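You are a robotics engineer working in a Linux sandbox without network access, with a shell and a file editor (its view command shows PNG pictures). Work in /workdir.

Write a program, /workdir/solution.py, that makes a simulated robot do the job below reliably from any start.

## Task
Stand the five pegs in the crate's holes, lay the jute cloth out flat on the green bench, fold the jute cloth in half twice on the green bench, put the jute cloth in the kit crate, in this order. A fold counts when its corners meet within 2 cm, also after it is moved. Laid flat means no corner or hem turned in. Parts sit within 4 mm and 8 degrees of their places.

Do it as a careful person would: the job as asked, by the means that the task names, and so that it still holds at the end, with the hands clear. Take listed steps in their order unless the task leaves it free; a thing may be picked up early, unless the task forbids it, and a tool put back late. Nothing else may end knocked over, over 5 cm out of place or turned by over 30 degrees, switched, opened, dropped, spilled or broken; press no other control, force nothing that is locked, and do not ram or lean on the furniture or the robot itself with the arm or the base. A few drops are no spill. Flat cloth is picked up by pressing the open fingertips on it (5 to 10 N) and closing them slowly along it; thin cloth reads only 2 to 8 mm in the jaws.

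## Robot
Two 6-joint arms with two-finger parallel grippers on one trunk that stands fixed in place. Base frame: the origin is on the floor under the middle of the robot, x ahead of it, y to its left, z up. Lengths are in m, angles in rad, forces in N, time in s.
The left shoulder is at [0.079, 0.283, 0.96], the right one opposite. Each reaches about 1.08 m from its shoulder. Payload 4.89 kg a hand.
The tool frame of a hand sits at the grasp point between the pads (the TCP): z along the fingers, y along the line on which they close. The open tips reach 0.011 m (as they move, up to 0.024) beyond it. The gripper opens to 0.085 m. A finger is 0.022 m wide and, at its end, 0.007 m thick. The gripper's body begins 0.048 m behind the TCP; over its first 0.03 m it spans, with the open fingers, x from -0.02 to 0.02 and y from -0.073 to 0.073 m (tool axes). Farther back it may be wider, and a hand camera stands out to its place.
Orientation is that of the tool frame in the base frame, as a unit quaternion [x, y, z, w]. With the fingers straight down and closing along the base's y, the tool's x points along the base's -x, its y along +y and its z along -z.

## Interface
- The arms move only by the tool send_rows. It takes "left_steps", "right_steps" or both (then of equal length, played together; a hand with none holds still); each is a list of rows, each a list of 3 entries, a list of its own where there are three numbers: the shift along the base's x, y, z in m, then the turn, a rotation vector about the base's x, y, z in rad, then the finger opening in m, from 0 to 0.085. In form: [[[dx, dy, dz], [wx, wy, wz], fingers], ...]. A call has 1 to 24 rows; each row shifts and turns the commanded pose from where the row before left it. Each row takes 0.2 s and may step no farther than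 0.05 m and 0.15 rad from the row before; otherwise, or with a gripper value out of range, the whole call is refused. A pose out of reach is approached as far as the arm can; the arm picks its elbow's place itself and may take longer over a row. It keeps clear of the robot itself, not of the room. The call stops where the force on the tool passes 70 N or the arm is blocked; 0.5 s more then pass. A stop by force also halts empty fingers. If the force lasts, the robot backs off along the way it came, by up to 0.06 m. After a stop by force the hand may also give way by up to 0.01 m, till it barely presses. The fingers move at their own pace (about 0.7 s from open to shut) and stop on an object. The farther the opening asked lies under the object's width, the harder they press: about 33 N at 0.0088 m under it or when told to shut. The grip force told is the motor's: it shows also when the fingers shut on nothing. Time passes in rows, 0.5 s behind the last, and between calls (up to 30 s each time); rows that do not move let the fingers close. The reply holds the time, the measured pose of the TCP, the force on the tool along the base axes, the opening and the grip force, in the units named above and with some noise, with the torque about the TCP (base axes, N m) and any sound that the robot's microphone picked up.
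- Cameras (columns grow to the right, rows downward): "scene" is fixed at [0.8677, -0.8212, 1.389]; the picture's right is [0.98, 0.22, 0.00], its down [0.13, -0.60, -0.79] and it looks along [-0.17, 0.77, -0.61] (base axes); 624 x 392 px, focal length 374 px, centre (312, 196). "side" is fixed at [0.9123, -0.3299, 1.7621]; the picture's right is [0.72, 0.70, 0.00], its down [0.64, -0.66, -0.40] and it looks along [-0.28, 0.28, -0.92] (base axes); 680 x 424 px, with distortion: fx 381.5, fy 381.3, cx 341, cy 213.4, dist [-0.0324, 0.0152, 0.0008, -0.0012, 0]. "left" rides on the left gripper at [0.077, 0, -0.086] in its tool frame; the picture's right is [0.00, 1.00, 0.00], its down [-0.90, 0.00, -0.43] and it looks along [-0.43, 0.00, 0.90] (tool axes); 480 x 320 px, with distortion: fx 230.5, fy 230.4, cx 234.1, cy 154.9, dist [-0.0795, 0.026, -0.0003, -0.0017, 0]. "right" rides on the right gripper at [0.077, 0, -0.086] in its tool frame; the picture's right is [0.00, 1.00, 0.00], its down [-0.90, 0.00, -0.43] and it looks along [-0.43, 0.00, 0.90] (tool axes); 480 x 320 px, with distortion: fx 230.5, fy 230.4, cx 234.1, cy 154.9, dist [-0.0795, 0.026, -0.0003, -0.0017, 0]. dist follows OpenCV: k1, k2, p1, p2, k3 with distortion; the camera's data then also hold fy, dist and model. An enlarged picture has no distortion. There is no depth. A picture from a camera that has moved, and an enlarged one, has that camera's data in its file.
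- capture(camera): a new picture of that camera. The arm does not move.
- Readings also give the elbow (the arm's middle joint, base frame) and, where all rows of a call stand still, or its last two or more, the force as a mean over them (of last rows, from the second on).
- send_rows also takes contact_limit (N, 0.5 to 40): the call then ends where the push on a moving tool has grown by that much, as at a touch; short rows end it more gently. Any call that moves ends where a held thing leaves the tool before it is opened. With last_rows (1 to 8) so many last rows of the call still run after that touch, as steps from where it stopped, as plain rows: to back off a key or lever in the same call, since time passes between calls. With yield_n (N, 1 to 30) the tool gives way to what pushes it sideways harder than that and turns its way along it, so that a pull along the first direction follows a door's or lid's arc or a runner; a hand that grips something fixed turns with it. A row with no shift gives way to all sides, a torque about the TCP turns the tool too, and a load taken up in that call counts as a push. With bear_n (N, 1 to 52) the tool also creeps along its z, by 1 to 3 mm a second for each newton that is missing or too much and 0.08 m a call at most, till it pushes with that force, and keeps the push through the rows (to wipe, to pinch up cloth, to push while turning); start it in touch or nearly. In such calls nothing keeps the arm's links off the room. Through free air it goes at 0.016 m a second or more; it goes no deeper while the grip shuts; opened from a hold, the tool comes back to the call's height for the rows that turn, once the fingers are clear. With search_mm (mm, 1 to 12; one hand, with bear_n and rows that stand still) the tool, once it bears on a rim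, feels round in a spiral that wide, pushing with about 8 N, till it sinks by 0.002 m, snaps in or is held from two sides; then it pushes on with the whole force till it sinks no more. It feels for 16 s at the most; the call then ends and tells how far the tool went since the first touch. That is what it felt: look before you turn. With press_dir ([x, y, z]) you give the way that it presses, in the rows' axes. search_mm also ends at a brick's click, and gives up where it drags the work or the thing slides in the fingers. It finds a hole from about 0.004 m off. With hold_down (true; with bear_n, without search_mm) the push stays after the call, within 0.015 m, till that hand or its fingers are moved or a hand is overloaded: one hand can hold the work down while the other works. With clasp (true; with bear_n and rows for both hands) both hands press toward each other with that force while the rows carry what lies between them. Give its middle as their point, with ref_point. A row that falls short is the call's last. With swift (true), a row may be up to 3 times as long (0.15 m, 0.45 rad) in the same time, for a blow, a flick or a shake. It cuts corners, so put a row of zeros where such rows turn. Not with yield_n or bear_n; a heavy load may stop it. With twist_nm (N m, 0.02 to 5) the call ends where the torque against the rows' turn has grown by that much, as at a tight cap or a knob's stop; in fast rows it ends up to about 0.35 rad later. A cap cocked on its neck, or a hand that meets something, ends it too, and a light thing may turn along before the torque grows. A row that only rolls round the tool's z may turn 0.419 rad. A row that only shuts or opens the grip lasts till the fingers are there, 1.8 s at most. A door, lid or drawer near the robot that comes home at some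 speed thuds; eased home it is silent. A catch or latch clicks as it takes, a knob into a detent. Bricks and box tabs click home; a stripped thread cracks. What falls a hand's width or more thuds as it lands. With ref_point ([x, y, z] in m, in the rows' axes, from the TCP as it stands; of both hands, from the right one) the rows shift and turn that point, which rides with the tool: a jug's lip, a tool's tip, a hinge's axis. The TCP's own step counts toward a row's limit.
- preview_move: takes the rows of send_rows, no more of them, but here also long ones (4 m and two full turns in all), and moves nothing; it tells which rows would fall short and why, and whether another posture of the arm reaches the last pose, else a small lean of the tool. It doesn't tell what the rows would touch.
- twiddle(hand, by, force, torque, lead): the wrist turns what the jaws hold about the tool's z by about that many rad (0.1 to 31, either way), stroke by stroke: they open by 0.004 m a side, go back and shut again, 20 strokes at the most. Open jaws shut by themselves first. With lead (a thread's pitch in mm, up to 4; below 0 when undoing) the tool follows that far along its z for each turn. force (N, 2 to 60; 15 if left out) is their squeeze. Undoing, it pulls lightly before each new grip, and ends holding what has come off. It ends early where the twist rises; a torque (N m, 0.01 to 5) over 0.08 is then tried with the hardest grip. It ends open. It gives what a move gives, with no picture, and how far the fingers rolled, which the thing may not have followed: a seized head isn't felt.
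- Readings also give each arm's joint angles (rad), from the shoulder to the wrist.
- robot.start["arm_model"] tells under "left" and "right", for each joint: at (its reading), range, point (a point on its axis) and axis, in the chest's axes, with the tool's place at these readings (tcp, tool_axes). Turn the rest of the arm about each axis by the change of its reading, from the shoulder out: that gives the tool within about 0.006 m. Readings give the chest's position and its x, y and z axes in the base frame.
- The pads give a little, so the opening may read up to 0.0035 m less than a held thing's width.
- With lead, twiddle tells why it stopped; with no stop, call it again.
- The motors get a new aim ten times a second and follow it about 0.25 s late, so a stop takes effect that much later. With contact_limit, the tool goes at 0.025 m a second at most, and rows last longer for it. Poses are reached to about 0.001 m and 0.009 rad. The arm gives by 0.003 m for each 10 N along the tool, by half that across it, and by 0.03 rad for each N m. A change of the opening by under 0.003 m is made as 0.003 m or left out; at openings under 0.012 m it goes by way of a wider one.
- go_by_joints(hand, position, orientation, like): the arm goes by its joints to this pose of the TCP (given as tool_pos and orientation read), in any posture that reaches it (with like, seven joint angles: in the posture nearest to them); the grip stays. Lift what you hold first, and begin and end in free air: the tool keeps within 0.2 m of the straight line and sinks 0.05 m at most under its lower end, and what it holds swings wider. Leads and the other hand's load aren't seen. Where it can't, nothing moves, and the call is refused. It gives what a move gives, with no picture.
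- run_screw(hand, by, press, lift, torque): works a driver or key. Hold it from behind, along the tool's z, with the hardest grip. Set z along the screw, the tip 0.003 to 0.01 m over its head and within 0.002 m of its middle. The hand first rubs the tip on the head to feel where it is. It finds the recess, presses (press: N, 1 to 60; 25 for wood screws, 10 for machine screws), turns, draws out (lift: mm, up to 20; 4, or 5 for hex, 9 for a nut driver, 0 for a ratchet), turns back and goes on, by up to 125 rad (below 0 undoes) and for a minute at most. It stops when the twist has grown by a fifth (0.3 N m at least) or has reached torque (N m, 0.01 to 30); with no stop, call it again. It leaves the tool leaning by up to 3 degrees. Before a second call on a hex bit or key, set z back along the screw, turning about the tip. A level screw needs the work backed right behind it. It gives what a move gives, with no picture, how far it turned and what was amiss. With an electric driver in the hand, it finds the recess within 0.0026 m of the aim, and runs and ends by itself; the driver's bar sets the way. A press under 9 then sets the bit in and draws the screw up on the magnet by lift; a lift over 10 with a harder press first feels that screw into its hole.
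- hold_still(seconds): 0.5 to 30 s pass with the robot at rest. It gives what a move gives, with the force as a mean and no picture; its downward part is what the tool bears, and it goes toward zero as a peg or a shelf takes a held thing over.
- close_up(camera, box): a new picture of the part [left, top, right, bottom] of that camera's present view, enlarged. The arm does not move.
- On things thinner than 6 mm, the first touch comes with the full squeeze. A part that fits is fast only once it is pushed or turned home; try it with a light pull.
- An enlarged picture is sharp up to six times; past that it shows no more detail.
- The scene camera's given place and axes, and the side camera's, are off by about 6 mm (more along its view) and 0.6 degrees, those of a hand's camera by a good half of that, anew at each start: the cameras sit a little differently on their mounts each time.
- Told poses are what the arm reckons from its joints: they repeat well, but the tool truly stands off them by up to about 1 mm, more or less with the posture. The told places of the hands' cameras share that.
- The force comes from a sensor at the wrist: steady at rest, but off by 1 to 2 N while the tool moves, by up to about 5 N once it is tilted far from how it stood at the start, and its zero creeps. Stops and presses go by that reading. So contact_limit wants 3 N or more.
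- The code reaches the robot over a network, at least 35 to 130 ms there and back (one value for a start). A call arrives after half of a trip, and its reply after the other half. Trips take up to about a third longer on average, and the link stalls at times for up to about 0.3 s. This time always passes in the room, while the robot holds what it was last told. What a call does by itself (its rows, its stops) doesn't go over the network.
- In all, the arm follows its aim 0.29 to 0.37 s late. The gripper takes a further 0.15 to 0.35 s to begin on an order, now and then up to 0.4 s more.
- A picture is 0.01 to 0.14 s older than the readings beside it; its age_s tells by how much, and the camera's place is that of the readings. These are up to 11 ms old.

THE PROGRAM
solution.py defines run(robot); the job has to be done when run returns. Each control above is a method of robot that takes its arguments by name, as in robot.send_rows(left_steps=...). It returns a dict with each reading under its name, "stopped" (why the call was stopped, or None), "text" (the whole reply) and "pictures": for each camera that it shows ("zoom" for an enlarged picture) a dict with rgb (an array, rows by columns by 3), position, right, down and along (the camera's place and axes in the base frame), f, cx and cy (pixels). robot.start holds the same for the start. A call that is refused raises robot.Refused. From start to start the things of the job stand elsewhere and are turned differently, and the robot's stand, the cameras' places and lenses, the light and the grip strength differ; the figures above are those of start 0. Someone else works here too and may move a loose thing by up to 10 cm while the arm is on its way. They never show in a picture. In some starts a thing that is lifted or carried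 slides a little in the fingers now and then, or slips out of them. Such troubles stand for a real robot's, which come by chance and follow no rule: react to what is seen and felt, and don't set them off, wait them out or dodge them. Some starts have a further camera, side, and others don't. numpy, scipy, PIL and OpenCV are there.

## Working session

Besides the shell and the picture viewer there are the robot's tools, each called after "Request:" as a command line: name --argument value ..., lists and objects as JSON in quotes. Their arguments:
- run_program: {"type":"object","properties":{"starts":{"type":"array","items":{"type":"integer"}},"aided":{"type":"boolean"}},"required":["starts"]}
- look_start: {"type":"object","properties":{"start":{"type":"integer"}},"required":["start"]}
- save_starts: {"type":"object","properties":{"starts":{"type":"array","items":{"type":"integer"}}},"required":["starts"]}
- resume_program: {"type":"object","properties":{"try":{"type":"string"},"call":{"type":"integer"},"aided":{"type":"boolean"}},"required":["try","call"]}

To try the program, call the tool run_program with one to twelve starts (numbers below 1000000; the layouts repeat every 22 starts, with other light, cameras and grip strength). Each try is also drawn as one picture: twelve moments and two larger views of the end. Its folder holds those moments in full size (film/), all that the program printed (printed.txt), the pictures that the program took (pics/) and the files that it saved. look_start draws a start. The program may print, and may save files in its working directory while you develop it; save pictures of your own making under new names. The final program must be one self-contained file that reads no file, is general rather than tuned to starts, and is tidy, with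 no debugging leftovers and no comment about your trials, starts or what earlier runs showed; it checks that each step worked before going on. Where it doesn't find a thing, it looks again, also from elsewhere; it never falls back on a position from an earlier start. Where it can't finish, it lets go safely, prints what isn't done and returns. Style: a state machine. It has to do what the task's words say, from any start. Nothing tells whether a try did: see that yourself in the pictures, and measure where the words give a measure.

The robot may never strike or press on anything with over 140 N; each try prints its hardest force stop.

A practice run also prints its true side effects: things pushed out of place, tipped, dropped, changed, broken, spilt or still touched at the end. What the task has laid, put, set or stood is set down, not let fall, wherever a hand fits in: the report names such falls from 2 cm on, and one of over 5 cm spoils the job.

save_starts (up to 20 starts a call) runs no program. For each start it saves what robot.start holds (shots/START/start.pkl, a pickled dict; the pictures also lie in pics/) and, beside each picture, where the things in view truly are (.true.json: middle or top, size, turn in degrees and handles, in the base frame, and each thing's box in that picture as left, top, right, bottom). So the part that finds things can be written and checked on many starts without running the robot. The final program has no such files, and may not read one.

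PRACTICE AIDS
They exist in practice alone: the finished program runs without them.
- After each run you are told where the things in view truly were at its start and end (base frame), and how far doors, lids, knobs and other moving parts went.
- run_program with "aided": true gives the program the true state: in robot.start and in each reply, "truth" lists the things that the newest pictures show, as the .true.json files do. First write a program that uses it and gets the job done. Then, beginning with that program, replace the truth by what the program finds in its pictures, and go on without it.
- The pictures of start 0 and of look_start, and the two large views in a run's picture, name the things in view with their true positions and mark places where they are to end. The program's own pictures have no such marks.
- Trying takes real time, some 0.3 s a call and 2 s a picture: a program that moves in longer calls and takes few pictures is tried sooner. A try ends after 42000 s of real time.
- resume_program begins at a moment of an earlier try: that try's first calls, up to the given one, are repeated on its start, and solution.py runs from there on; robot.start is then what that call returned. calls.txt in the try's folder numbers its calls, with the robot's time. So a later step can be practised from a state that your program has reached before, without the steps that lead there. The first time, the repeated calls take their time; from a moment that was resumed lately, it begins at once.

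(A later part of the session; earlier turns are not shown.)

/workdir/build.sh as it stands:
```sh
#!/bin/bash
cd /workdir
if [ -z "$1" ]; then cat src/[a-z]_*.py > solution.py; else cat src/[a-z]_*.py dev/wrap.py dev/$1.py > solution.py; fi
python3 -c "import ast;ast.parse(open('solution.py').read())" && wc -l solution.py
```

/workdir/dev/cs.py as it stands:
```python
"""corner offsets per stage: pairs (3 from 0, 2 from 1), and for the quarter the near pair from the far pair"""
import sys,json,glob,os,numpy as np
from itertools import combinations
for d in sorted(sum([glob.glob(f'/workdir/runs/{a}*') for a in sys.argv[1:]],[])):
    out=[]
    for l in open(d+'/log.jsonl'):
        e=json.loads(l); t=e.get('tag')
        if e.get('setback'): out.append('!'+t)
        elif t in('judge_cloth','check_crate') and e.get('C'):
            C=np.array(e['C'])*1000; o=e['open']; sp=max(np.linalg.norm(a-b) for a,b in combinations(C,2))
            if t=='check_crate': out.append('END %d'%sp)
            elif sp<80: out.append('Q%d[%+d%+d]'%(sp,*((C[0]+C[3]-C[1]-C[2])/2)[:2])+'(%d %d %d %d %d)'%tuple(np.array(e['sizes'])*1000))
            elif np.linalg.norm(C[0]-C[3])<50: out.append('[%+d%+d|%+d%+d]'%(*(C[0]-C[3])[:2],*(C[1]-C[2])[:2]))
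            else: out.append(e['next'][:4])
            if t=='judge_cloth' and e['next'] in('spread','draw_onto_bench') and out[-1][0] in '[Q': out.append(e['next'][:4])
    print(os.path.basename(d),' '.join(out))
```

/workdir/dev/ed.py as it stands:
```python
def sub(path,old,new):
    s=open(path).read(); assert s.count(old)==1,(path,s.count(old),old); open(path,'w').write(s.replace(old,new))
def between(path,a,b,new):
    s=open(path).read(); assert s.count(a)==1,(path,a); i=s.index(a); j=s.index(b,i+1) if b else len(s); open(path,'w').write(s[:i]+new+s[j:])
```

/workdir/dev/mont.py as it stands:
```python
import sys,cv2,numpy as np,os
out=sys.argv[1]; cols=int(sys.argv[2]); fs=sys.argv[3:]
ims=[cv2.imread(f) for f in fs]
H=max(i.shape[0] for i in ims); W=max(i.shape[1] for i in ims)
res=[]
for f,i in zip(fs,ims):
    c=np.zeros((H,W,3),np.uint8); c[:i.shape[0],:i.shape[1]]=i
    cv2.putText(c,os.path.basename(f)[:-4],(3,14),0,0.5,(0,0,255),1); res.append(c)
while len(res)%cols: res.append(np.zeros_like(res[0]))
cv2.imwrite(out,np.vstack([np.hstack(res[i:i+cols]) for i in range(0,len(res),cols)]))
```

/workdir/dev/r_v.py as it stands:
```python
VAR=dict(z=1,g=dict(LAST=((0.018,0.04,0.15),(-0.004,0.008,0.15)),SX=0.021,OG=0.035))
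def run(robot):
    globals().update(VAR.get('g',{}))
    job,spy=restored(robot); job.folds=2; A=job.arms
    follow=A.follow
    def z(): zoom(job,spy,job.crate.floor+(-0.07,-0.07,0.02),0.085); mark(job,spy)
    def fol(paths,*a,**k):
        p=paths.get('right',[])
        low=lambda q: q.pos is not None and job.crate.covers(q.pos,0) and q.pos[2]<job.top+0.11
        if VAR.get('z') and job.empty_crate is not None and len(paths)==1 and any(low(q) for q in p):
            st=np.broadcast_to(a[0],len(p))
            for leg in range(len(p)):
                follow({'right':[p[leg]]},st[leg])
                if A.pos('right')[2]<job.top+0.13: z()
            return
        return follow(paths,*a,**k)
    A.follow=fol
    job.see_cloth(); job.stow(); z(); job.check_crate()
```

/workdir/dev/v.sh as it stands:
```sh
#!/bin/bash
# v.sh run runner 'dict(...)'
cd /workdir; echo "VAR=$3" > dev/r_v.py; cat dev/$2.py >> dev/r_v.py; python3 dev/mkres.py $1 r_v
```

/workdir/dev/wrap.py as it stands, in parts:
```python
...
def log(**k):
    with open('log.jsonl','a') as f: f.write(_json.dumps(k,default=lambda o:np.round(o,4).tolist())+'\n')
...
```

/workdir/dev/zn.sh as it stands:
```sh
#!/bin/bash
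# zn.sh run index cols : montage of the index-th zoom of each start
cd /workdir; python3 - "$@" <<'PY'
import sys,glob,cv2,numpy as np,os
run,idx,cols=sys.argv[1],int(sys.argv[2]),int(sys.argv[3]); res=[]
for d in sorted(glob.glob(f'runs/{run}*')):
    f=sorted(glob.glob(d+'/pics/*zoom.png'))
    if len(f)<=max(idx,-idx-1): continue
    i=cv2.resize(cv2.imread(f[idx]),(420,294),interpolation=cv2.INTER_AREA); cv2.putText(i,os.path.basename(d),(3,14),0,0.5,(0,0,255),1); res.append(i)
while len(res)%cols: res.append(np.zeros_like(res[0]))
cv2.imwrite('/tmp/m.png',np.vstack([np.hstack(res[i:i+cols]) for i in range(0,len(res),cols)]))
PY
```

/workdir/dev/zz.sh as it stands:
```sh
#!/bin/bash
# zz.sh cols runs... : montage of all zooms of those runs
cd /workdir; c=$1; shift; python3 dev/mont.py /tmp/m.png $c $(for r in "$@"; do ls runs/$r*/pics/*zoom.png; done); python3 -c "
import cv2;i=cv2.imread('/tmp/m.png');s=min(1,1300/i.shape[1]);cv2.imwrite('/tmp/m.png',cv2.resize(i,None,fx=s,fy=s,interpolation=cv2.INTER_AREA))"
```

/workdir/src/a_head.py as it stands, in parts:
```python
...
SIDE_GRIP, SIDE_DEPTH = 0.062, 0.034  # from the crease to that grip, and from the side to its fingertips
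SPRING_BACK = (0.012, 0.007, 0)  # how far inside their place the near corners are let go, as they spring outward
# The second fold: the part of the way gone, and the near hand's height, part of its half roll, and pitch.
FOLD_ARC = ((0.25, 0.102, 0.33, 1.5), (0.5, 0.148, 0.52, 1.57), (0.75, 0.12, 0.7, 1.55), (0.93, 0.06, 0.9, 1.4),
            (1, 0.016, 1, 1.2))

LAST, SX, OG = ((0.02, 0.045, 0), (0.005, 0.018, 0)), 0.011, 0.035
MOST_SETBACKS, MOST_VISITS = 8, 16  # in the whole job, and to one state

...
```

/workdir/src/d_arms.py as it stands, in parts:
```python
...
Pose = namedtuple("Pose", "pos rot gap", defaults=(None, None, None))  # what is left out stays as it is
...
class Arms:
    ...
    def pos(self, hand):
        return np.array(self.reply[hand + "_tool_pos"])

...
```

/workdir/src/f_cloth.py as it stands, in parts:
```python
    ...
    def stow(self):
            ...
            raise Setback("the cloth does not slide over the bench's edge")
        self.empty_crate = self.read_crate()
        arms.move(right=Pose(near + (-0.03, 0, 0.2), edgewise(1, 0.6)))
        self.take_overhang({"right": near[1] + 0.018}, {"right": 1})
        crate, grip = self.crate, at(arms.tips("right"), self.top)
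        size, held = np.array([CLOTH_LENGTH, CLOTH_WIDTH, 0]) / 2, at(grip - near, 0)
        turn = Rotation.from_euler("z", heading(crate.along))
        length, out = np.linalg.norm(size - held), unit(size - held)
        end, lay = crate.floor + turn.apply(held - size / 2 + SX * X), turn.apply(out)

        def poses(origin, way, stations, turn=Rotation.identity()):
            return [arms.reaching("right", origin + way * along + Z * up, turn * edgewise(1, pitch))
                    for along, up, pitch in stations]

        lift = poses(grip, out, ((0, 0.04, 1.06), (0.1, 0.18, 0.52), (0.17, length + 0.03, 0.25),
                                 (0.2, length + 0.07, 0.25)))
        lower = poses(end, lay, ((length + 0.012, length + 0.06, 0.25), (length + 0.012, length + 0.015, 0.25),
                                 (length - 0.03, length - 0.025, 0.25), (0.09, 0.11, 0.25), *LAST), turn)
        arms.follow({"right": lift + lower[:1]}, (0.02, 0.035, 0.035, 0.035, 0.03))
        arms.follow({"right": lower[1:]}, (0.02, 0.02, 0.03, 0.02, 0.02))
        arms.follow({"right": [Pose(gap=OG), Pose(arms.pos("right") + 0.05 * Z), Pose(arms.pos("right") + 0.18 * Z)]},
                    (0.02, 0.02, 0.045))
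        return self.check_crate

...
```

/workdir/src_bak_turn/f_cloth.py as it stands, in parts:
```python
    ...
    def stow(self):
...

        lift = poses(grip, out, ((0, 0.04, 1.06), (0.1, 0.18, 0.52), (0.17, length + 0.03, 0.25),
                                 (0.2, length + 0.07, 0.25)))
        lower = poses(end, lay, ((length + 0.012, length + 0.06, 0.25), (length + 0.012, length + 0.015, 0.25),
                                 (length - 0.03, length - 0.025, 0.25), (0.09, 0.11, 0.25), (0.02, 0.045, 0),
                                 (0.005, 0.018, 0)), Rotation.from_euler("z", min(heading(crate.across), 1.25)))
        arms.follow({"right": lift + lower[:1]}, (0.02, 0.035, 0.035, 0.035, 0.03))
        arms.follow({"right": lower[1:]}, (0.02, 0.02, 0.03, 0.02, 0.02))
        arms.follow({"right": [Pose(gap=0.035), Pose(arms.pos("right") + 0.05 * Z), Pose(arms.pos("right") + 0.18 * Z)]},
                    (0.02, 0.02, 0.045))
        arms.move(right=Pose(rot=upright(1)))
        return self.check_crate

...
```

View /tmp/m.png

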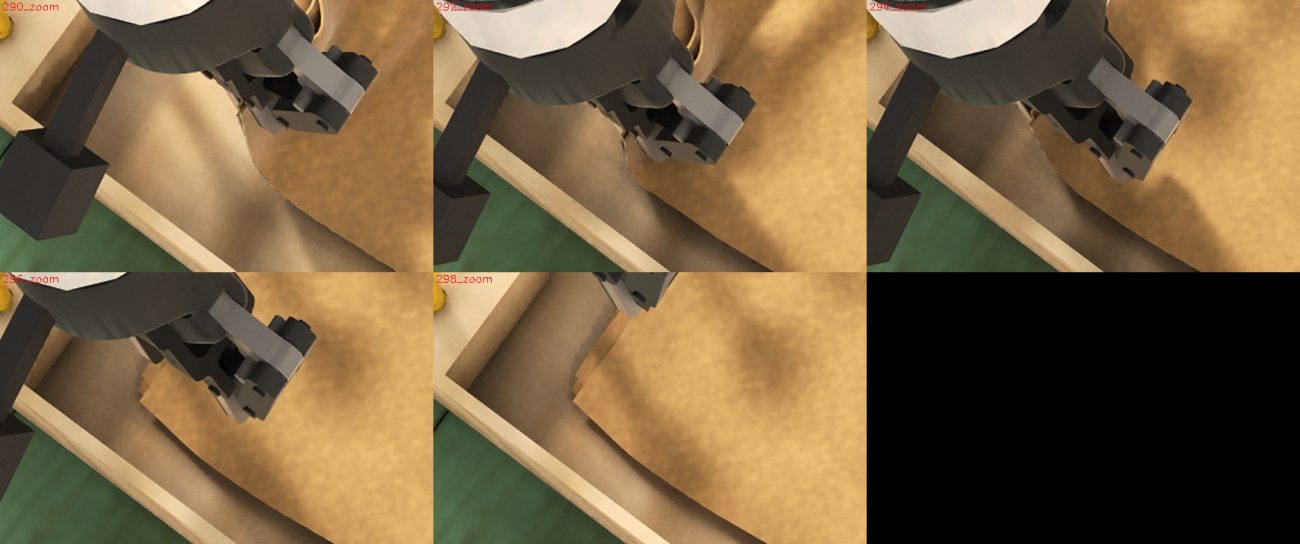

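```bash
cd /workdir && cat > /tmp/e.py <<'EOF'
import sys; sys.path.insert(0,'dev')
from ed import *
sub('src/f_cloth.py','''(0.09, 0.11, 0.25), *LAST), turn)''','''(0.09, 0.11, 0.25), (0.018, 0.04, 0.15),
                                 (-0.002, 0.009, 0.15)), turn)''')
sub('src/f_cloth.py','size / 2 + SX * X','size / 2 + 0.02 * X')
sub('src/f_cloth.py','[Pose(gap=OG), Pose(arms.pos("right") + 0.05 * Z)','[Pose(gap=0.035), Pose(arms.pos("right") + 0.05 * Z)')
sub('src/a_head.py','LAST, SX, OG = ((0.02, 0.045, 0), (0.005, 0.018, 0)), 0.011, 0.035\n','')
EOF
python3 /tmp/e.py; ./build.sh r_all; rm -rf src_bak_067; cp -r src src_bak_067
```

```text
1256 solution.py
```

Request:
run_program --starts '[58,71,91,92,95,98,99,101,106,107,108,110]' --aided true

```text
start 58: the program ran to its end; ended at 427 s after 244 calls; force stops 0; side effects: none; picture: runs/067_start58/film.png
truly, at the start (base frame, m): ground peg middle [0.74, 0.243, 0.798], turned -95.0 degrees; ground peg middle [0.78, 0.288, 0.798], turned -95.0 degrees; ground peg middle [0.812, 0.237, 0.798], turned -95.0 degrees; ground peg middle [0.852, 0.282, 0.798], turned -95.0 degrees; ground peg middle [0.884, 0.231, 0.798], turned -95.0 degrees; jute cloth middle [0.746, -0.001, 0.743], its own corners [[0.603, 0.159, 0.741], [0.603, -0.185, 0.742], [0.635, -0.084, 0.742], [0.745, 0.069, 0.743]], 54% lying open; green bench top [0.86, -0.01, 0.74], turned -90.0 degrees; kit crate top [0.839, -0.37, 0.745], turned -90.0 degrees; peg block middle [0.816, 0.264, 0.757], turned -95.0 degrees; kit crate middle [0.82, -0.37, 0.76], turned -90.0 degrees
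truly, at the end (base frame, m): ground peg middle [0.674, -0.465, 0.798], turned 102.0 degrees; ground peg middle [0.674, -0.321, 0.798], turned 100.0 degrees; ground peg middle [0.674, -0.417, 0.798], turned 101.0 degrees; ground peg middle [0.675, -0.273, 0.798], turned 97.0 degrees; ground peg middle [0.674, -0.369, 0.798], turned 101.0 degrees; jute cloth middle [0.841, -0.368, 0.752], its own corners [[0.738, -0.457, 0.752], [0.738, -0.447, 0.746], [0.738, -0.447, 0.748], [0.736, -0.454, 0.748]], 25% lying open; green bench top [0.86, -0.01, 0.74], turned -90.0 degrees; kit crate top [0.837, -0.369, 0.745], turned -90.0 degrees; kit crate middle [0.818, -0.369, 0.76], turned -90.0 degrees; peg block middle [0.816, 0.264, 0.757], turned -95.0 degrees

start 71: the program ran to its end; ended at 424 s after 245 calls; force stops 0; side effects: none; picture: runs/067_start71/film.png
truly, at the start (base frame, m): ground peg middle [0.826, 0.277, 0.798], turned -58.0 degrees; ground peg middle [0.83, 0.336, 0.798], turned -58.0 degrees; ground peg middle [0.887, 0.315, 0.798], turned -58.0 degrees; ground peg middle [0.891, 0.375, 0.798], turned -58.0 degrees; ground peg middle [0.947, 0.354, 0.798], turned -58.0 degrees; jute cloth middle [0.862, -0.003, 0.744], its own corners [[0.682, 0.116, 0.741], [0.769, -0.217, 0.742], [0.774, -0.111, 0.742], [0.843, 0.064, 0.743]], 56% lying open; green bench top [0.86, -0.01, 0.74], turned -90.0 degrees; kit crate top [0.839, -0.37, 0.745], turned -90.0 degrees; kit crate middle [0.82, -0.37, 0.76], turned -90.0 degrees
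truly, at the end (base frame, m): ground peg middle [0.678, -0.466, 0.798], turned 134.0 degrees; ground peg middle [0.676, -0.418, 0.798], turned 131.0 degrees; ground peg middle [0.678, -0.37, 0.798], turned 131.0 degrees; ground peg middle [0.676, -0.322, 0.798], turned 127.0 degrees; ground peg middle [0.678, -0.274, 0.798], turned 129.0 degrees; jute cloth middle [0.844, -0.371, 0.752], its own corners [[0.74, -0.458, 0.752], [0.741, -0.451, 0.746], [0.74, -0.451, 0.748], [0.74, -0.457, 0.749]], 25% lying open; green bench top [0.86, -0.01, 0.74], turned -90.0 degrees; kit crate top [0.839, -0.37, 0.745], turned -90.0 degrees; kit crate middle [0.819, -0.37, 0.76], turned -90.0 degrees; peg block middle [0.874, 0.338, 0.757], turned -58.0 degrees

start 91: the program ran to its end; ended at 430 s after 244 calls; force stops 0; side effects: none; picture: runs/067_start91/film.png
truly, at the start (base frame, m): ground peg middle [0.691, 0.36, 0.798], turned -127.0 degrees; ground peg middle [0.749, 0.376, 0.798], turned -127.0 degrees; ground peg middle [0.749, 0.316, 0.798], turned -127.0 degrees; ground peg middle [0.806, 0.333, 0.798], turned -127.0 degrees; ground peg middle [0.806, 0.273, 0.798], turned -127.0 degrees; jute cloth middle [0.867, -0.004, 0.744], its own corners [[0.724, 0.157, 0.741], [0.723, -0.187, 0.742], [0.755, -0.087, 0.742], [0.865, 0.066, 0.743]], 56% lying open; green bench top [0.86, -0.01, 0.74], turned -90.0 degrees; kit crate top [0.839, -0.37, 0.745], turned -90.0 degrees; kit crate middle [0.82, -0.37, 0.76], turned -90.0 degrees; peg block middle [0.766, 0.336, 0.757], turned -127.0 degrees
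truly, at the end (base frame, m): ground peg middle [0.675, -0.322, 0.798], turned 59.0 degrees; ground peg middle [0.676, -0.275, 0.798], turned 57.0 degrees; ground peg middle [0.676, -0.418, 0.798], turned 62.0 degrees; ground peg middle [0.677, -0.369, 0.798], turned 59.0 degrees; ground peg middle [0.676, -0.468, 0.798], turned 66.0 degrees; jute cloth middle [0.835, -0.365, 0.75], its own corners [[0.738, -0.46, 0.753], [0.737, -0.451, 0.746], [0.737, -0.451, 0.748], [0.734, -0.454, 0.749]], 26% lying open; green bench top [0.86, -0.01, 0.74], turned -90.0 degrees; kit crate top [0.839, -0.37, 0.745], turned -90.0 degrees; kit crate middle [0.819, -0.37, 0.76], turned -90.0 degrees; peg block middle [0.766, 0.336, 0.757], turned -127.0 degrees

start 92: the program ran to its end; ended at 422 s after 245 calls; force stops 0; side effects: none; picture: runs/067_start92/film.png
truly, at the start (base frame, m): ground peg middle [0.696, 0.211, 0.798], turned -74.0 degrees; ground peg middle [0.718, 0.267, 0.798], turned -74.0 degrees; ground peg middle [0.765, 0.231, 0.798], turned -74.0 degrees; ground peg middle [0.787, 0.287, 0.798], turned -74.0 degrees; ground peg middle [0.835, 0.25, 0.798], turned -74.0 degrees; jute cloth middle [0.855, 0.004, 0.743], its own corners [[0.744, 0.189, 0.741], [0.679, -0.149, 0.742], [0.729, -0.056, 0.742], [0.867, 0.072, 0.744]], 56% lying open; green bench top [0.86, -0.01, 0.74], turned -90.0 degrees; kit crate top [0.839, -0.37, 0.745], turned -90.0 degrees; kit crate middle [0.82, -0.37, 0.76], turned -90.0 degrees; peg block middle [0.759, 0.257, 0.757], turned -74.0 degrees
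truly, at the end (base frame, m): ground peg middle [0.672, -0.466, 0.798], turned 126.0 degrees; ground peg middle [0.672, -0.369, 0.798], turned 119.0 degrees; ground peg middle [0.672, -0.418, 0.798], turned 122.0 degrees; ground peg middle [0.673, -0.274, 0.798], turned 116.0 degrees; ground peg middle [0.673, -0.322, 0.798], turned 118.0 degrees; jute cloth middle [0.833, -0.367, 0.75], its own corners [[0.734, -0.461, 0.753], [0.733, -0.455, 0.746], [0.734, -0.454, 0.748], [0.733, -0.452, 0.749]], 26% lying open; green bench top [0.86, -0.01, 0.74], turned -90.0 degrees; kit crate top [0.836, -0.37, 0.745], turned -90.0 degrees; kit crate middle [0.816, -0.37, 0.76], turned -90.0 degrees; peg block middle [0.76, 0.256, 0.757], turned -74.0 degrees

start 95: the program ran to its end; ended at 412 s after 244 calls; force stops 0; side effects: none; picture: runs/067_start95/film.png
truly, at the start (base frame, m): ground peg middle [0.733, 0.233, 0.798], turned -69.0 degrees; ground peg middle [0.75, 0.291, 0.798], turned -69.0 degrees; ground peg middle [0.801, 0.259, 0.798], turned -69.0 degrees; ground peg middle [0.818, 0.316, 0.798], turned -69.0 degrees; ground peg middle [0.868, 0.284, 0.798], turned -69.0 degrees; jute cloth middle [0.833, -0.041, 0.744], its own corners [[0.707, 0.133, 0.741], [0.672, -0.209, 0.742], [0.713, -0.113, 0.742], [0.837, 0.03, 0.744]], 55% lying open; green bench top [0.86, -0.01, 0.74], turned -90.0 degrees; kit crate top [0.839, -0.37, 0.745], turned -90.0 degrees; peg block middle [0.793, 0.284, 0.757], turned -69.0 degrees; kit crate middle [0.82, -0.37, 0.76], turned -90.0 degrees
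truly, at the end (base frame, m): ground peg middle [0.675, -0.466, 0.798], turned 128.0 degrees; ground peg middle [0.677, -0.369, 0.798], turned 121.0 degrees; ground peg middle [0.675, -0.418, 0.798], turned 125.0 degrees; ground peg middle [0.677, -0.274, 0.798], turned 105.0 degrees; ground peg middle [0.677, -0.322, 0.798], turned 121.0 degrees; jute cloth middle [0.829, -0.367, 0.75], its own corners [[0.74, -0.47, 0.749], [0.734, -0.461, 0.746], [0.736, -0.459, 0.748], [0.74, -0.452, 0.75]], 26% lying open; green bench top [0.86, -0.01, 0.74], turned -90.0 degrees; kit crate top [0.838, -0.37, 0.745], turned -90.0 degrees; kit crate middle [0.818, -0.37, 0.76], turned -90.0 degrees; peg block middle [0.793, 0.284, 0.757], turned -69.0 degrees

start 98: the program ran to its end; ended at 420 s after 244 calls; force stops 0; side effects: none; picture: runs/067_start98/film.png
truly, at the start (base frame, m): ground peg middle [0.715, 0.261, 0.798], turned -109.0 degrees; ground peg middle [0.764, 0.295, 0.798], turned -109.0 degrees; ground peg middle [0.783, 0.238, 0.798], turned -109.0 degrees; ground peg middle [0.832, 0.272, 0.798], turned -109.0 degrees; ground peg middle [0.851, 0.215, 0.798], turned -109.0 degrees; jute cloth middle [0.838, 0.038, 0.744], its own corners [[0.709, 0.209, 0.741], [0.681, -0.134, 0.742], [0.72, -0.035, 0.742], [0.841, 0.108, 0.744]], 55% lying open; green bench top [0.86, -0.01, 0.74], turned -90.0 degrees; kit crate top [0.839, -0.37, 0.745], turned -90.0 degrees; peg block middle [0.793, 0.262, 0.757], turned -109.0 degrees; kit crate middle [0.82, -0.37, 0.76], turned -90.0 degrees
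truly, at the end (base frame, m): ground peg middle [0.674, -0.37, 0.798], turned 84.0 degrees; ground peg middle [0.674, -0.274, 0.798], turned 80.0 degrees; ground peg middle [0.675, -0.465, 0.798], turned 85.0 degrees; ground peg middle [0.674, -0.321, 0.798], turned 81.0 degrees; ground peg middle [0.674, -0.418, 0.798], turned 86.0 degrees; jute cloth middle [0.828, -0.363, 0.75], its own corners [[0.741, -0.465, 0.752], [0.736, -0.461, 0.746], [0.737, -0.457, 0.748], [0.738, -0.451, 0.749]], 26% lying open; green bench top [0.86, -0.01, 0.74], turned -90.0 degrees; kit crate top [0.837, -0.37, 0.745], turned -90.0 degrees; kit crate middle [0.817, -0.37, 0.76], turned -90.0 degrees; peg block middle [0.793, 0.262, 0.757], turned -109.0 degrees

start 99: the program ran to its end; ended at 436 s after 245 calls; force stops 0; side effects: none; picture: runs/067_start99/film.png
truly, at the start (base frame, m): ground peg middle [0.672, 0.226, 0.798], turned -91.0 degrees; ground peg middle [0.709, 0.274, 0.798], turned -91.0 degrees; ground peg middle [0.744, 0.225, 0.798], turned -91.0 degrees; ground peg middle [0.781, 0.273, 0.798], turned -91.0 degrees; ground peg middle [0.816, 0.224, 0.798], turned -91.0 degrees; jute cloth middle [0.852, 0.002, 0.743], its own corners [[0.751, 0.191, 0.741], [0.67, -0.143, 0.742], [0.725, -0.054, 0.742], [0.866, 0.072, 0.743]], 56% lying open; green bench top [0.86, -0.01, 0.74], turned -90.0 degrees; kit crate top [0.839, -0.37, 0.745], turned -90.0 degrees; kit crate middle [0.82, -0.37, 0.76], turned -90.0 degrees; peg block middle [0.746, 0.252, 0.757], turned -91.0 degrees
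truly, at the end (base frame, m): ground peg middle [0.674, -0.418, 0.798], turned 107.0 degrees; ground peg middle [0.676, -0.322, 0.798], turned 103.0 degrees; ground peg middle [0.677, -0.466, 0.798], turned 105.0 degrees; ground peg middle [0.675, -0.274, 0.798], turned 104.0 degrees; ground peg middle [0.676, -0.37, 0.798], turned 105.0 degrees; jute cloth middle [0.83, -0.364, 0.75], its own corners [[0.737, -0.465, 0.752], [0.732, -0.453, 0.746], [0.733, -0.451, 0.748], [0.737, -0.457, 0.747]], 26% lying open; green bench top [0.86, -0.01, 0.74], turned -90.0 degrees; kit crate top [0.837, -0.37, 0.745], turned -90.0 degrees; kit crate middle [0.817, -0.37, 0.76], turned -90.0 degrees; peg block middle [0.746, 0.252, 0.757], turned -91.0 degrees

start 101: the program ran to its end; ended at 427 s after 244 calls; force stops 0; side effects: none; picture: runs/067_start101/film.png
truly, at the start (base frame, m): ground peg middle [0.676, 0.286, 0.798], turned -95.0 degrees; ground peg middle [0.717, 0.33, 0.798], turned -95.0 degrees; ground peg middle [0.748, 0.279, 0.798], turned -95.0 degrees; ground peg middle [0.788, 0.324, 0.798], turned -95.0 degrees; ground peg middle [0.82, 0.273, 0.798], turned -95.0 degrees; jute cloth middle [0.822, -0.031, 0.743], its own corners [[0.682, 0.133, 0.741], [0.675, -0.211, 0.742], [0.708, -0.111, 0.742], [0.823, 0.039, 0.743]], 55% lying open; green bench top [0.86, -0.01, 0.74], turned -90.0 degrees; kit crate top [0.839, -0.37, 0.745], turned -90.0 degrees; kit crate middle [0.82, -0.37, 0.76], turned -90.0 degrees
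truly, at the end (base frame, m): ground peg middle [0.676, -0.37, 0.798], turned 99.0 degrees; ground peg middle [0.678, -0.274, 0.798], turned 94.0 degrees; ground peg middle [0.678, -0.466, 0.798], turned 98.0 degrees; ground peg middle [0.678, -0.323, 0.798], turned 94.0 degrees; ground peg middle [0.678, -0.418, 0.798], turned 99.0 degrees; jute cloth middle [0.836, -0.365, 0.75], its own corners [[0.74, -0.462, 0.754], [0.739, -0.455, 0.746], [0.74, -0.454, 0.748], [0.742, -0.452, 0.749]], 26% lying open; green bench top [0.86, -0.01, 0.74], turned -90.0 degrees; kit crate top [0.839, -0.37, 0.745], turned -90.0 degrees; kit crate middle [0.819, -0.37, 0.76], turned -90.0 degrees; peg block middle [0.752, 0.306, 0.757], turned -95.0 degrees

start 106: the program ran to its end; ended at 425 s after 244 calls; force stops 0; side effects: none; picture: runs/067_start106/film.png
truly, at the start (base frame, m): ground peg middle [0.823, 0.242, 0.798], turned -76.0 degrees; ground peg middle [0.846, 0.297, 0.798], turned -76.0 degrees; ground peg middle [0.893, 0.259, 0.798], turned -76.0 degrees; ground peg middle [0.916, 0.314, 0.798], turned -76.0 degrees; ground peg middle [0.963, 0.276, 0.798], turned -76.0 degrees; jute cloth middle [0.827, 0.007, 0.744], its own corners [[0.655, 0.137, 0.741], [0.723, -0.2, 0.742], [0.734, -0.096, 0.742], [0.808, 0.076, 0.743]], 55% lying open; green bench top [0.86, -0.01, 0.74], turned -90.0 degrees; kit crate top [0.839, -0.37, 0.745], turned -90.0 degrees; kit crate middle [0.82, -0.37, 0.76], turned -90.0 degrees; peg block middle [0.888, 0.285, 0.757], turned -76.0 degrees
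truly, at the end (base frame, m): ground peg middle [0.675, -0.465, 0.798], turned 113.0 degrees; ground peg middle [0.675, -0.369, 0.798], turned 111.0 degrees; ground peg middle [0.676, -0.419, 0.798], turned 110.0 degrees; ground peg middle [0.675, -0.273, 0.798], turned 107.0 degrees; ground peg middle [0.675, -0.321, 0.798], turned 113.0 degrees; jute cloth middle [0.834, -0.367, 0.75], its own corners [[0.738, -0.461, 0.753], [0.737, -0.458, 0.746], [0.738, -0.458, 0.748], [0.736, -0.453, 0.749]], 26% lying open; green bench top [0.86, -0.01, 0.74], turned -90.0 degrees; kit crate top [0.838, -0.37, 0.745], turned -90.0 degrees; kit crate middle [0.818, -0.37, 0.76], turned -90.0 degrees; peg block middle [0.888, 0.285, 0.757], turned -76.0 degrees

start 107: the program ran to its end; ended at 413 s after 244 calls; force stops 0; side effects: none; picture: runs/067_start107/film.png
truly, at the start (base frame, m): ground peg middle [0.79, 0.254, 0.798], turned -107.0 degrees; ground peg middle [0.839, 0.29, 0.798], turned -107.0 degrees; ground peg middle [0.859, 0.233, 0.798], turned -107.0 degrees; ground peg middle [0.908, 0.268, 0.798], turned -107.0 degrees; ground peg middle [0.928, 0.212, 0.798], turned -107.0 degrees; jute cloth middle [0.829, 0.016, 0.744], its own corners [[0.701, 0.188, 0.741], [0.671, -0.155, 0.742], [0.71, -0.058, 0.742], [0.833, 0.085, 0.743]], 55% lying open; green bench top [0.86, -0.01, 0.74], turned -90.0 degrees; kit crate top [0.839, -0.37, 0.745], turned -90.0 degrees; kit crate middle [0.82, -0.37, 0.76], turned -90.0 degrees; peg block middle [0.868, 0.258, 0.757], turned -107.0 degrees
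truly, at the end (base frame, m): ground peg middle [0.679, -0.466, 0.798], turned 80.0 degrees; ground peg middle [0.679, -0.323, 0.798], turned 81.0 degrees; ground peg middle [0.679, -0.418, 0.798], turned 86.0 degrees; ground peg middle [0.679, -0.274, 0.798], turned 81.0 degrees; ground peg middle [0.679, -0.371, 0.798], turned 80.0 degrees; jute cloth middle [0.832, -0.362, 0.75], its own corners [[0.743, -0.464, 0.752], [0.736, -0.455, 0.746], [0.737, -0.452, 0.748], [0.742, -0.456, 0.748]], 26% lying open; green bench top [0.86, -0.01, 0.74], turned -90.0 degrees; kit crate top [0.84, -0.37, 0.745], turned -90.0 degrees; kit crate middle [0.821, -0.37, 0.76], turned -90.0 degrees; peg block middle [0.868, 0.258, 0.757], turned -107.0 degrees

start 108: the program ran to its end; ended at 414 s after 244 calls; force stops 0; side effects: none; picture: runs/067_start108/film.png
truly, at the start (base frame, m): ground peg middle [0.648, 0.292, 0.798], turned -87.0 degrees; ground peg middle [0.681, 0.341, 0.798], turned -87.0 degrees; ground peg middle [0.719, 0.295, 0.798], turned -87.0 degrees; ground peg middle [0.753, 0.344, 0.798], turned -87.0 degrees; ground peg middle [0.791, 0.298, 0.798], turned -87.0 degrees; jute cloth middle [0.81, -0.019, 0.744], its own corners [[0.655, 0.131, 0.741], [0.682, -0.213, 0.742], [0.706, -0.11, 0.742], [0.804, 0.05, 0.743]], 55% lying open; green bench top [0.86, -0.01, 0.74], turned -90.0 degrees; kit crate top [0.839, -0.37, 0.745], turned -90.0 degrees; peg block middle [0.72, 0.321, 0.757], turned -87.0 degrees; kit crate middle [0.82, -0.37, 0.76], turned -90.0 degrees
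truly, at the end (base frame, m): ground peg middle [0.679, -0.37, 0.798], turned 105.0 degrees; ground peg middle [0.678, -0.274, 0.798], turned 103.0 degrees; ground peg middle [0.679, -0.466, 0.798], turned 104.0 degrees; ground peg middle [0.679, -0.322, 0.798], turned 100.0 degrees; ground peg middle [0.679, -0.418, 0.798], turned 103.0 degrees; jute cloth middle [0.841, -0.368, 0.75], its own corners [[0.742, -0.459, 0.753], [0.739, -0.451, 0.746], [0.738, -0.45, 0.747], [0.739, -0.456, 0.748]], 26% lying open; green bench top [0.86, -0.01, 0.74], turned -90.0 degrees; kit crate top [0.839, -0.37, 0.745], turned -90.0 degrees; kit crate middle [0.82, -0.37, 0.76], turned -90.0 degrees; peg block middle [0.72, 0.321, 0.757], turned -87.0 degrees

start 110: the program ran to its end; ended at 398 s after 244 calls; force stops 0; side effects: none; picture: runs/067_start110/film.png
truly, at the start (base frame, m): ground peg middle [0.67, 0.26, 0.798], turned -82.0 degrees; ground peg middle [0.699, 0.313, 0.798], turned -82.0 degrees; ground peg middle [0.741, 0.27, 0.798], turned -82.0 degrees; ground peg middle [0.77, 0.323, 0.798], turned -82.0 degrees; ground peg middle [0.812, 0.28, 0.798], turned -82.0 degrees; jute cloth middle [0.791, -0.028, 0.743], its own corners [[0.688, 0.161, 0.741], [0.61, -0.175, 0.742], [0.663, -0.083, 0.742], [0.806, 0.04, 0.743]], 56% lying open; green bench top [0.86, -0.01, 0.74], turned -90.0 degrees; kit crate top [0.839, -0.37, 0.745], turned -90.0 degrees
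truly, at the end (base frame, m): ground peg middle [0.676, -0.466, 0.798], turned 111.0 degrees; ground peg middle [0.676, -0.321, 0.798], turned 108.0 degrees; ground peg middle [0.678, -0.417, 0.798], turned 109.0 degrees; ground peg middle [0.676, -0.273, 0.798], turned 106.0 degrees; ground peg middle [0.678, -0.37, 0.798], turned 107.0 degrees; jute cloth middle [0.838, -0.365, 0.75], its own corners [[0.741, -0.46, 0.755], [0.737, -0.447, 0.746], [0.737, -0.445, 0.748], [0.74, -0.45, 0.748]], 26% lying open; green bench top [0.86, -0.01, 0.74], turned -90.0 degrees; kit crate top [0.839, -0.37, 0.745], turned -90.0 degrees; kit crate middle [0.819, -0.37, 0.76], turned -90.0 degrees; peg block middle [0.739, 0.297, 0.757], turned -82.0 degrees
```

```bash
cd /workdir && python3 dev/cs.py 067; dev/zn.sh 067 -1 4; cp /tmp/m.png /tmp/m2.png; dev/zn.sh 067 0 4
```

```text
067_start101 spre fold [-3+0|+2-2] Q11[-2-1](225 214 170 182 6) draw Q10[-1-1](227 217 173 182 5) END 11
067_start106 spre fold [+0+4|+2+0] Q10[-2+4](224 213 168 180 8) draw Q8[-2+3](226 218 170 180 8) END 9
067_start107 spre fold [-3+1|+2-2] Q11[+1-3](226 212 170 179 6) draw Q9[+2-3](227 216 173 179 6) END 14
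067_start108 spre fold [-2+1|+4-1] Q11[-3-4](227 212 170 183 9) draw Q10[-2-5](228 218 174 184 6) END 11
067_start110 spre fold [-2+1|+3-1] Q15[+1-7](226 212 175 185 7) draw Q14[+1-7](231 215 179 185 5) END 17
067_start58 spre fold [-2+2|+2+0] Q13[-5-5](224 216 173 185 10) draw Q11[-4-5](227 218 176 185 7) END 11
067_start71 spre fold [+0+2|+3+0] Q12[-5-4](228 215 173 180 11) draw Q11[-5-4](229 221 174 182 11) END 9
067_start91 spre fold [+0+3|+2-1] Q12[-5-4](226 215 172 181 8) draw Q10[-4-4](227 220 175 182 7) END 11
067_start92 spre fold [+1+4|+0-2] Q10[-2+0](224 215 171 178 8) draw Q9[-2+0](226 218 173 178 8) END 9
067_start95 spre fold [-4+3|+1+0] Q13[+0+5](225 214 166 181 6) draw Q11[+1+5](226 216 168 181 6) END 18
067_start98 spre fold [-1+2|+3-2] Q13[+0+5](226 212 166 178 7) draw Q11[+0+4](229 217 168 179 7) END 14
067_start99 spre fold [-5+1|+0-1] Q15[+1+3](224 212 169 178 7) draw Q15[+2+3](228 217 170 179 7) END 15
```

```bash
cd /workdir && cat > dev/pc.py <<'EOF'
"""per-corner offsets from the mean of the bottom pair: at the quarter, at the stow's grip, at the end"""
import sys,json,glob,os,numpy as np
R=[]
for d in sorted(sum([glob.glob(f'/workdir/runs/{a}*') for a in sys.argv[1:]],[])):
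    E=[json.loads(l) for l in open(d+'/log.jsonl')]; E=[e for e in E if e.get('C')]
    def off(e): C=np.array(e['C'])*1000; return (C-C[1:3].mean(0))[[0,3,1],:2].ravel()
    try:
        q=[e for e in E if e['tag']=='judge_cloth'][-1]; g=[e for e in E if e['tag']=='take_overhang'][-1]; f=[e for e in E if e['tag']=='check_crate'][-1]
    except IndexError: continue
    r=np.r_[off(q),off(g),off(f)]; R.append(r); print(os.path.basename(d).ljust(13),' | '.join(' '.join('%+3d'%v for v in r[i:i+6]) for i in(0,6,12)))
R=np.array(R)
for n,r in(('mean',R.mean(0)),('sd',R.std(0))): print(n.ljust(13),' | '.join(' '.join('%+3d'%round(v) for v in r[i:i+6]) for i in(0,6,12)))
EOF
python3 dev/pc.py 067; python3 - <<'EOF'
import cv2,numpy as np
a=cv2.imread('/tmp/m.png');b=cv2.imread('/tmp/m2.png');c=np.vstack([a,b]);cv2.imwrite('/tmp/m.png',cv2.resize(c,None,fx=0.75,fy=0.75,interpolation=cv2.INTER_AREA))
EOF
```

```text
067_start101   -3  -6  +1  +3  +1  -1 |  -3 -11  +0  +2  +1  +0 |  +0  -7  +2  +2  +0  +0
067_start106   -1  +0  -2  +6  +0  +0 |  -2  -2  -3  +7  +1  +0 |  +0  -3  -1  +5  +0  +0
067_start107   +1  -6  +2  +0  +1  -1 |  +0 -10  +2  +0  +1  +0 |  +6 -10  +5  -2  +0  -1
067_start108   -2  -7  -2  -3  +2  +0 |  -2  -8  -2  -3  +1  +0 |  +3  -8  +0  -5  +0  +0
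067_start110   +0 -12  +1  -2  +1  +0 |  +0 -17  +1  -4  +2  +0 |  +4 -14  +3  -4  +0  -1
067_start58    -5  -8  -4  -3  +1  +0 |  -5 -12  -5  -5  +2  +0 |  +0 -10  -2  -7  +0  +0
067_start71    -5  -6  -5  -2  +1  +0 |  -6  -8  -6  -4  +2  +0 |  +0  -7  +0  -6  +0  +0
067_start91    -3  -7  -5  -1  +0  +0 |  -4  -9  -6  -2  +1  +0 |  +1  -9  -3  -3  +0  +0
067_start92    -2  -4  -2  +4  +0  -1 |  -3  -5  -3  +3  +0  +0 |  +0  -6  +0  +2  +0  +0
067_start95    -1  +0  +3 +11  +0  +0 |  -2  -7  +2 +11  +0  +0 |  +5 -10  +5  +8  -1  -1
067_start98    +0  -1  +0 +10  +1  -1 |  +0  -6  +0 +10  +1  -1 |  +4  -6  +1  +8  +0  -2
067_start99    +0  -4  +4 +10  +0  +0 |  -1 -14  +1  -1  +0  +0 |  +4 -13  +4  -5  +0  -1
mean           -2  -5  -1  +3  +1  +0 |  -2  -9  -1  +1  +1  +0 |  +2  -9  +1  -1  +0  -1
sd             +2  +3  +3  +5  +1  +1 |  +2  +4  +3  +5  +1  +0 |  +2  +3  +3  +5  +0  +1
```

View /tmp/m.png

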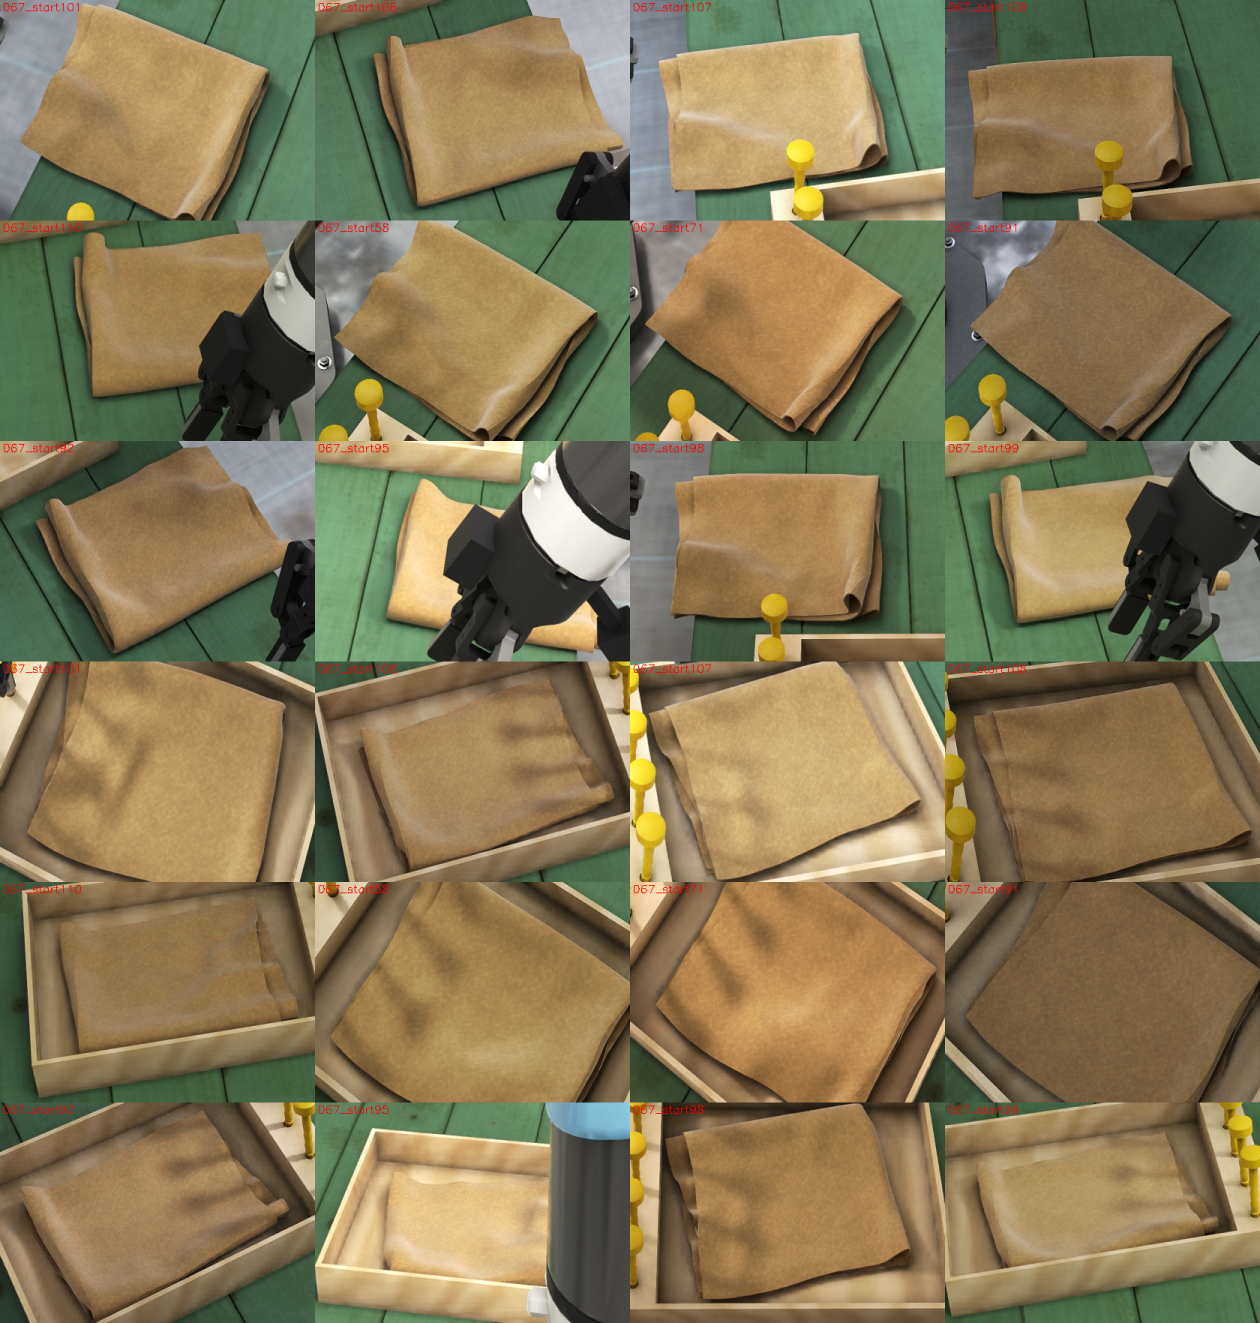

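```bash
cd /workdir && for s in 95 110; do sed -n 201,208p runs/067_start$s/calls.txt | tr '\n' ';'; echo; done; dev/v.sh 067_start95 r_f4 'dict(z=(9,),g=dict(SPRING_BACK=(0.012,0.005,0),FOLD_ARC=((0.25, 0.1, 0.33, 1.5), (0.5, 0.135, 0.52, 1.57), (0.72, 0.1, 0.72, 1.55), (0.86, 0.05, 0.92, 1.4),(0.94, 0.022, 1, 1.3),(1, 0.016, 1, 1.25))))'
```

```text
201 319.0 s send_rows;202 323.1 s send_rows;203 324.4 s send_rows;204 327.7 s send_rows;205 327.8 s capture;206 327.8 s capture;207 329.5 s send_rows;208 335.1 s send_rows;
201 308.7 s send_rows;202 312.7 s send_rows;203 313.9 s send_rows;204 317.1 s send_rows;205 317.2 s capture;206 317.2 s capture;207 318.8 s send_rows;208 324.3 s send_rows;
```

Request:
resume_program --try "067_start95" --call 203 --aided true

```text
start 95: the program ran to its end; ended at 367 s after 20 calls; force stops 0; side effects: none; picture: runs/068_start95/film.png
truly, at the start (base frame, m): ground peg middle [0.733, 0.233, 0.798], turned -69.0 degrees; ground peg middle [0.75, 0.291, 0.798], turned -69.0 degrees; ground peg middle [0.801, 0.259, 0.798], turned -69.0 degrees; ground peg middle [0.818, 0.316, 0.798], turned -69.0 degrees; ground peg middle [0.868, 0.284, 0.798], turned -69.0 degrees; jute cloth middle [0.833, -0.041, 0.744], its own corners [[0.707, 0.133, 0.741], [0.672, -0.209, 0.742], [0.713, -0.113, 0.742], [0.837, 0.03, 0.744]], 55% lying open; green bench top [0.86, -0.01, 0.74], turned -90.0 degrees; kit crate top [0.839, -0.37, 0.745], turned -90.0 degrees; peg block middle [0.793, 0.284, 0.757], turned -69.0 degrees; kit crate middle [0.82, -0.37, 0.76], turned -90.0 degrees
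truly, at the end (base frame, m): ground peg middle [0.675, -0.466, 0.798], turned 128.0 degrees; ground peg middle [0.677, -0.369, 0.798], turned 121.0 degrees; ground peg middle [0.675, -0.418, 0.798], turned 125.0 degrees; ground peg middle [0.677, -0.274, 0.798], turned 105.0 degrees; ground peg middle [0.677, -0.322, 0.798], turned 121.0 degrees; jute cloth middle [0.668, -0.111, 0.746], its own corners [[0.563, -0.192, 0.742], [0.564, -0.187, 0.733], [0.563, -0.187, 0.736], [0.568, -0.178, 0.746]], 26% lying open; green bench top [0.86, -0.01, 0.74], turned -90.0 degrees; kit crate top [0.838, -0.37, 0.745], turned -90.0 degrees; peg block middle [0.793, 0.284, 0.757], turned -69.0 degrees; kit crate middle [0.818, -0.37, 0.76], turned -90.0 degrees
```

```bash
cd /workdir && dev/v.sh 067_start110 r_f4 'dict(z=(9,),g=dict(SPRING_BACK=(0.012,0.005,0),FOLD_ARC=((0.25, 0.1, 0.33, 1.5), (0.5, 0.135, 0.52, 1.57), (0.72, 0.1, 0.72, 1.55), (0.86, 0.05, 0.92, 1.4),(0.94, 0.022, 1, 1.3),(1, 0.016, 1, 1.25))))'
```

```text
(no output)
```

Request:
resume_program --try "067_start110" --call 203 --aided true

```text
start 110: the program ran to its end; ended at 352 s after 20 calls; force stops 0; side effects: none; picture: runs/069_start110/film.png
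truly, at the start (base frame, m): ground peg middle [0.67, 0.26, 0.798], turned -82.0 degrees; ground peg middle [0.699, 0.313, 0.798], turned -82.0 degrees; ground peg middle [0.741, 0.27, 0.798], turned -82.0 degrees; ground peg middle [0.77, 0.323, 0.798], turned -82.0 degrees; ground peg middle [0.812, 0.28, 0.798], turned -82.0 degrees; jute cloth middle [0.791, -0.028, 0.743], its own corners [[0.688, 0.161, 0.741], [0.61, -0.175, 0.742], [0.663, -0.083, 0.742], [0.806, 0.04, 0.743]], 56% lying open; green bench top [0.86, -0.01, 0.74], turned -90.0 degrees; kit crate top [0.839, -0.37, 0.745], turned -90.0 degrees
truly, at the end (base frame, m): ground peg middle [0.676, -0.466, 0.798], turned 111.0 degrees; ground peg middle [0.676, -0.321, 0.798], turned 108.0 degrees; ground peg middle [0.678, -0.417, 0.798], turned 109.0 degrees; ground peg middle [0.676, -0.273, 0.798], turned 106.0 degrees; ground peg middle [0.678, -0.37, 0.798], turned 107.0 degrees; jute cloth middle [0.673, -0.117, 0.745], its own corners [[0.561, -0.188, 0.744], [0.563, -0.187, 0.734], [0.56, -0.186, 0.735], [0.563, -0.185, 0.739]], 26% lying open; green bench top [0.86, -0.01, 0.74], turned -90.0 degrees; kit crate top [0.839, -0.37, 0.745], turned -90.0 degrees; peg block middle [0.739, 0.297, 0.757], turned -82.0 degrees; kit crate middle [0.819, -0.37, 0.76], turned -90.0 degrees
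```

```bash
cd /workdir && dev/zz.sh 4 068 069; for r in 068_start95 069_start110; do python3 dev/lg.py $r mark | cut -c1-120; done; python3 dev/cs.py 068 069
```

```text
 351.5 n 13 mark gaps [2.4 2.4] 9 tips [ 721.2 -160.7  761.   596.3 -169.2  755.1] f [-0.4  0.1 -0.2  0.9  2.8  0.9]
            C [[574, -182, 763], [565, -187, 732], [564, -188, 735], [575, -173, 762]] open 0.24
 362.7 n 18 mark gaps [40.4 14.4] end tips [ 710.3  153.8  881.5  545.7 -169.9  875.4] f [-0.2  0.8 -1.1  0.6  2.8 -0.2]
            C [[563, -192, 742], [564, -187, 733], [563, -187, 736], [568, -178, 746]] open 0.26
 339.7 n 13 mark gaps [2.4 2.7] 9 tips [ 723.5 -162.8  761.5  598.6 -172.1  756.5] f [-1.2  0.8 -0.3  1.1 -0.5  0.5]
            C [[579, -186, 763], [566, -188, 734], [563, -186, 734], [578, -178, 762]] open 0.25
 348.1 n 18 mark gaps [40.5 14.5] end tips [ 715.2  154.   882.9  548.7 -171.5  876. ] f [ 1.3 -0.8 -0.5  0.1 -0.8  0.1]
            C [[561, -188, 744], [563, -187, 734], [560, -186, 735], [563, -185, 739]] open 0.26
068_start95 Q16[+2+2](225 212 170 176 6) draw
069_start110 Q10[+0+0](223 215 171 180 5) draw
```

View /tmp/m.png

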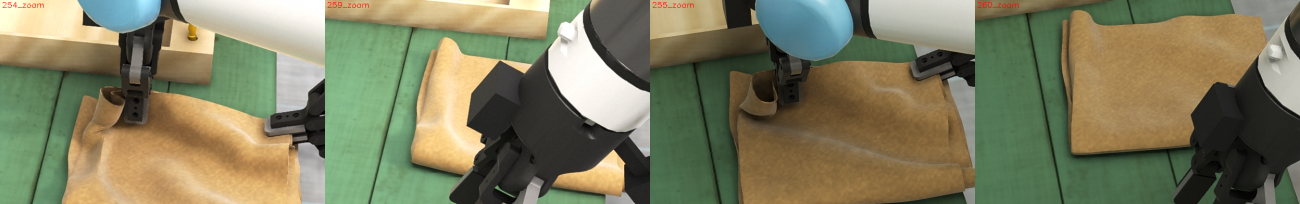

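```bash
cd /workdir && python3 - <<'EOF'
import sys; sys.path.insert(0,'dev')
from ed import *
between('src/a_head.py','FOLD_ARC =','MOST_SETBACKS','''FOLD_ARC = ((0.25, 0.1, 0.33, 1.5), (0.5, 0.135, 0.52, 1.57), (0.72, 0.1, 0.72, 1.55), (0.86, 0.05, 0.92, 1.4),
            (0.94, 0.022, 1, 1.3), (1, 0.016, 1, 1.25))

''')
sub('src/a_head.py','(0.012, 0.007, 0)','(0.012, 0.006, 0)')
EOF
dev/v.sh 067_start95 r_f4 'dict(z=(8,9),g=dict(HEM_INSET=0.021))'
```

```text
(no output)
```

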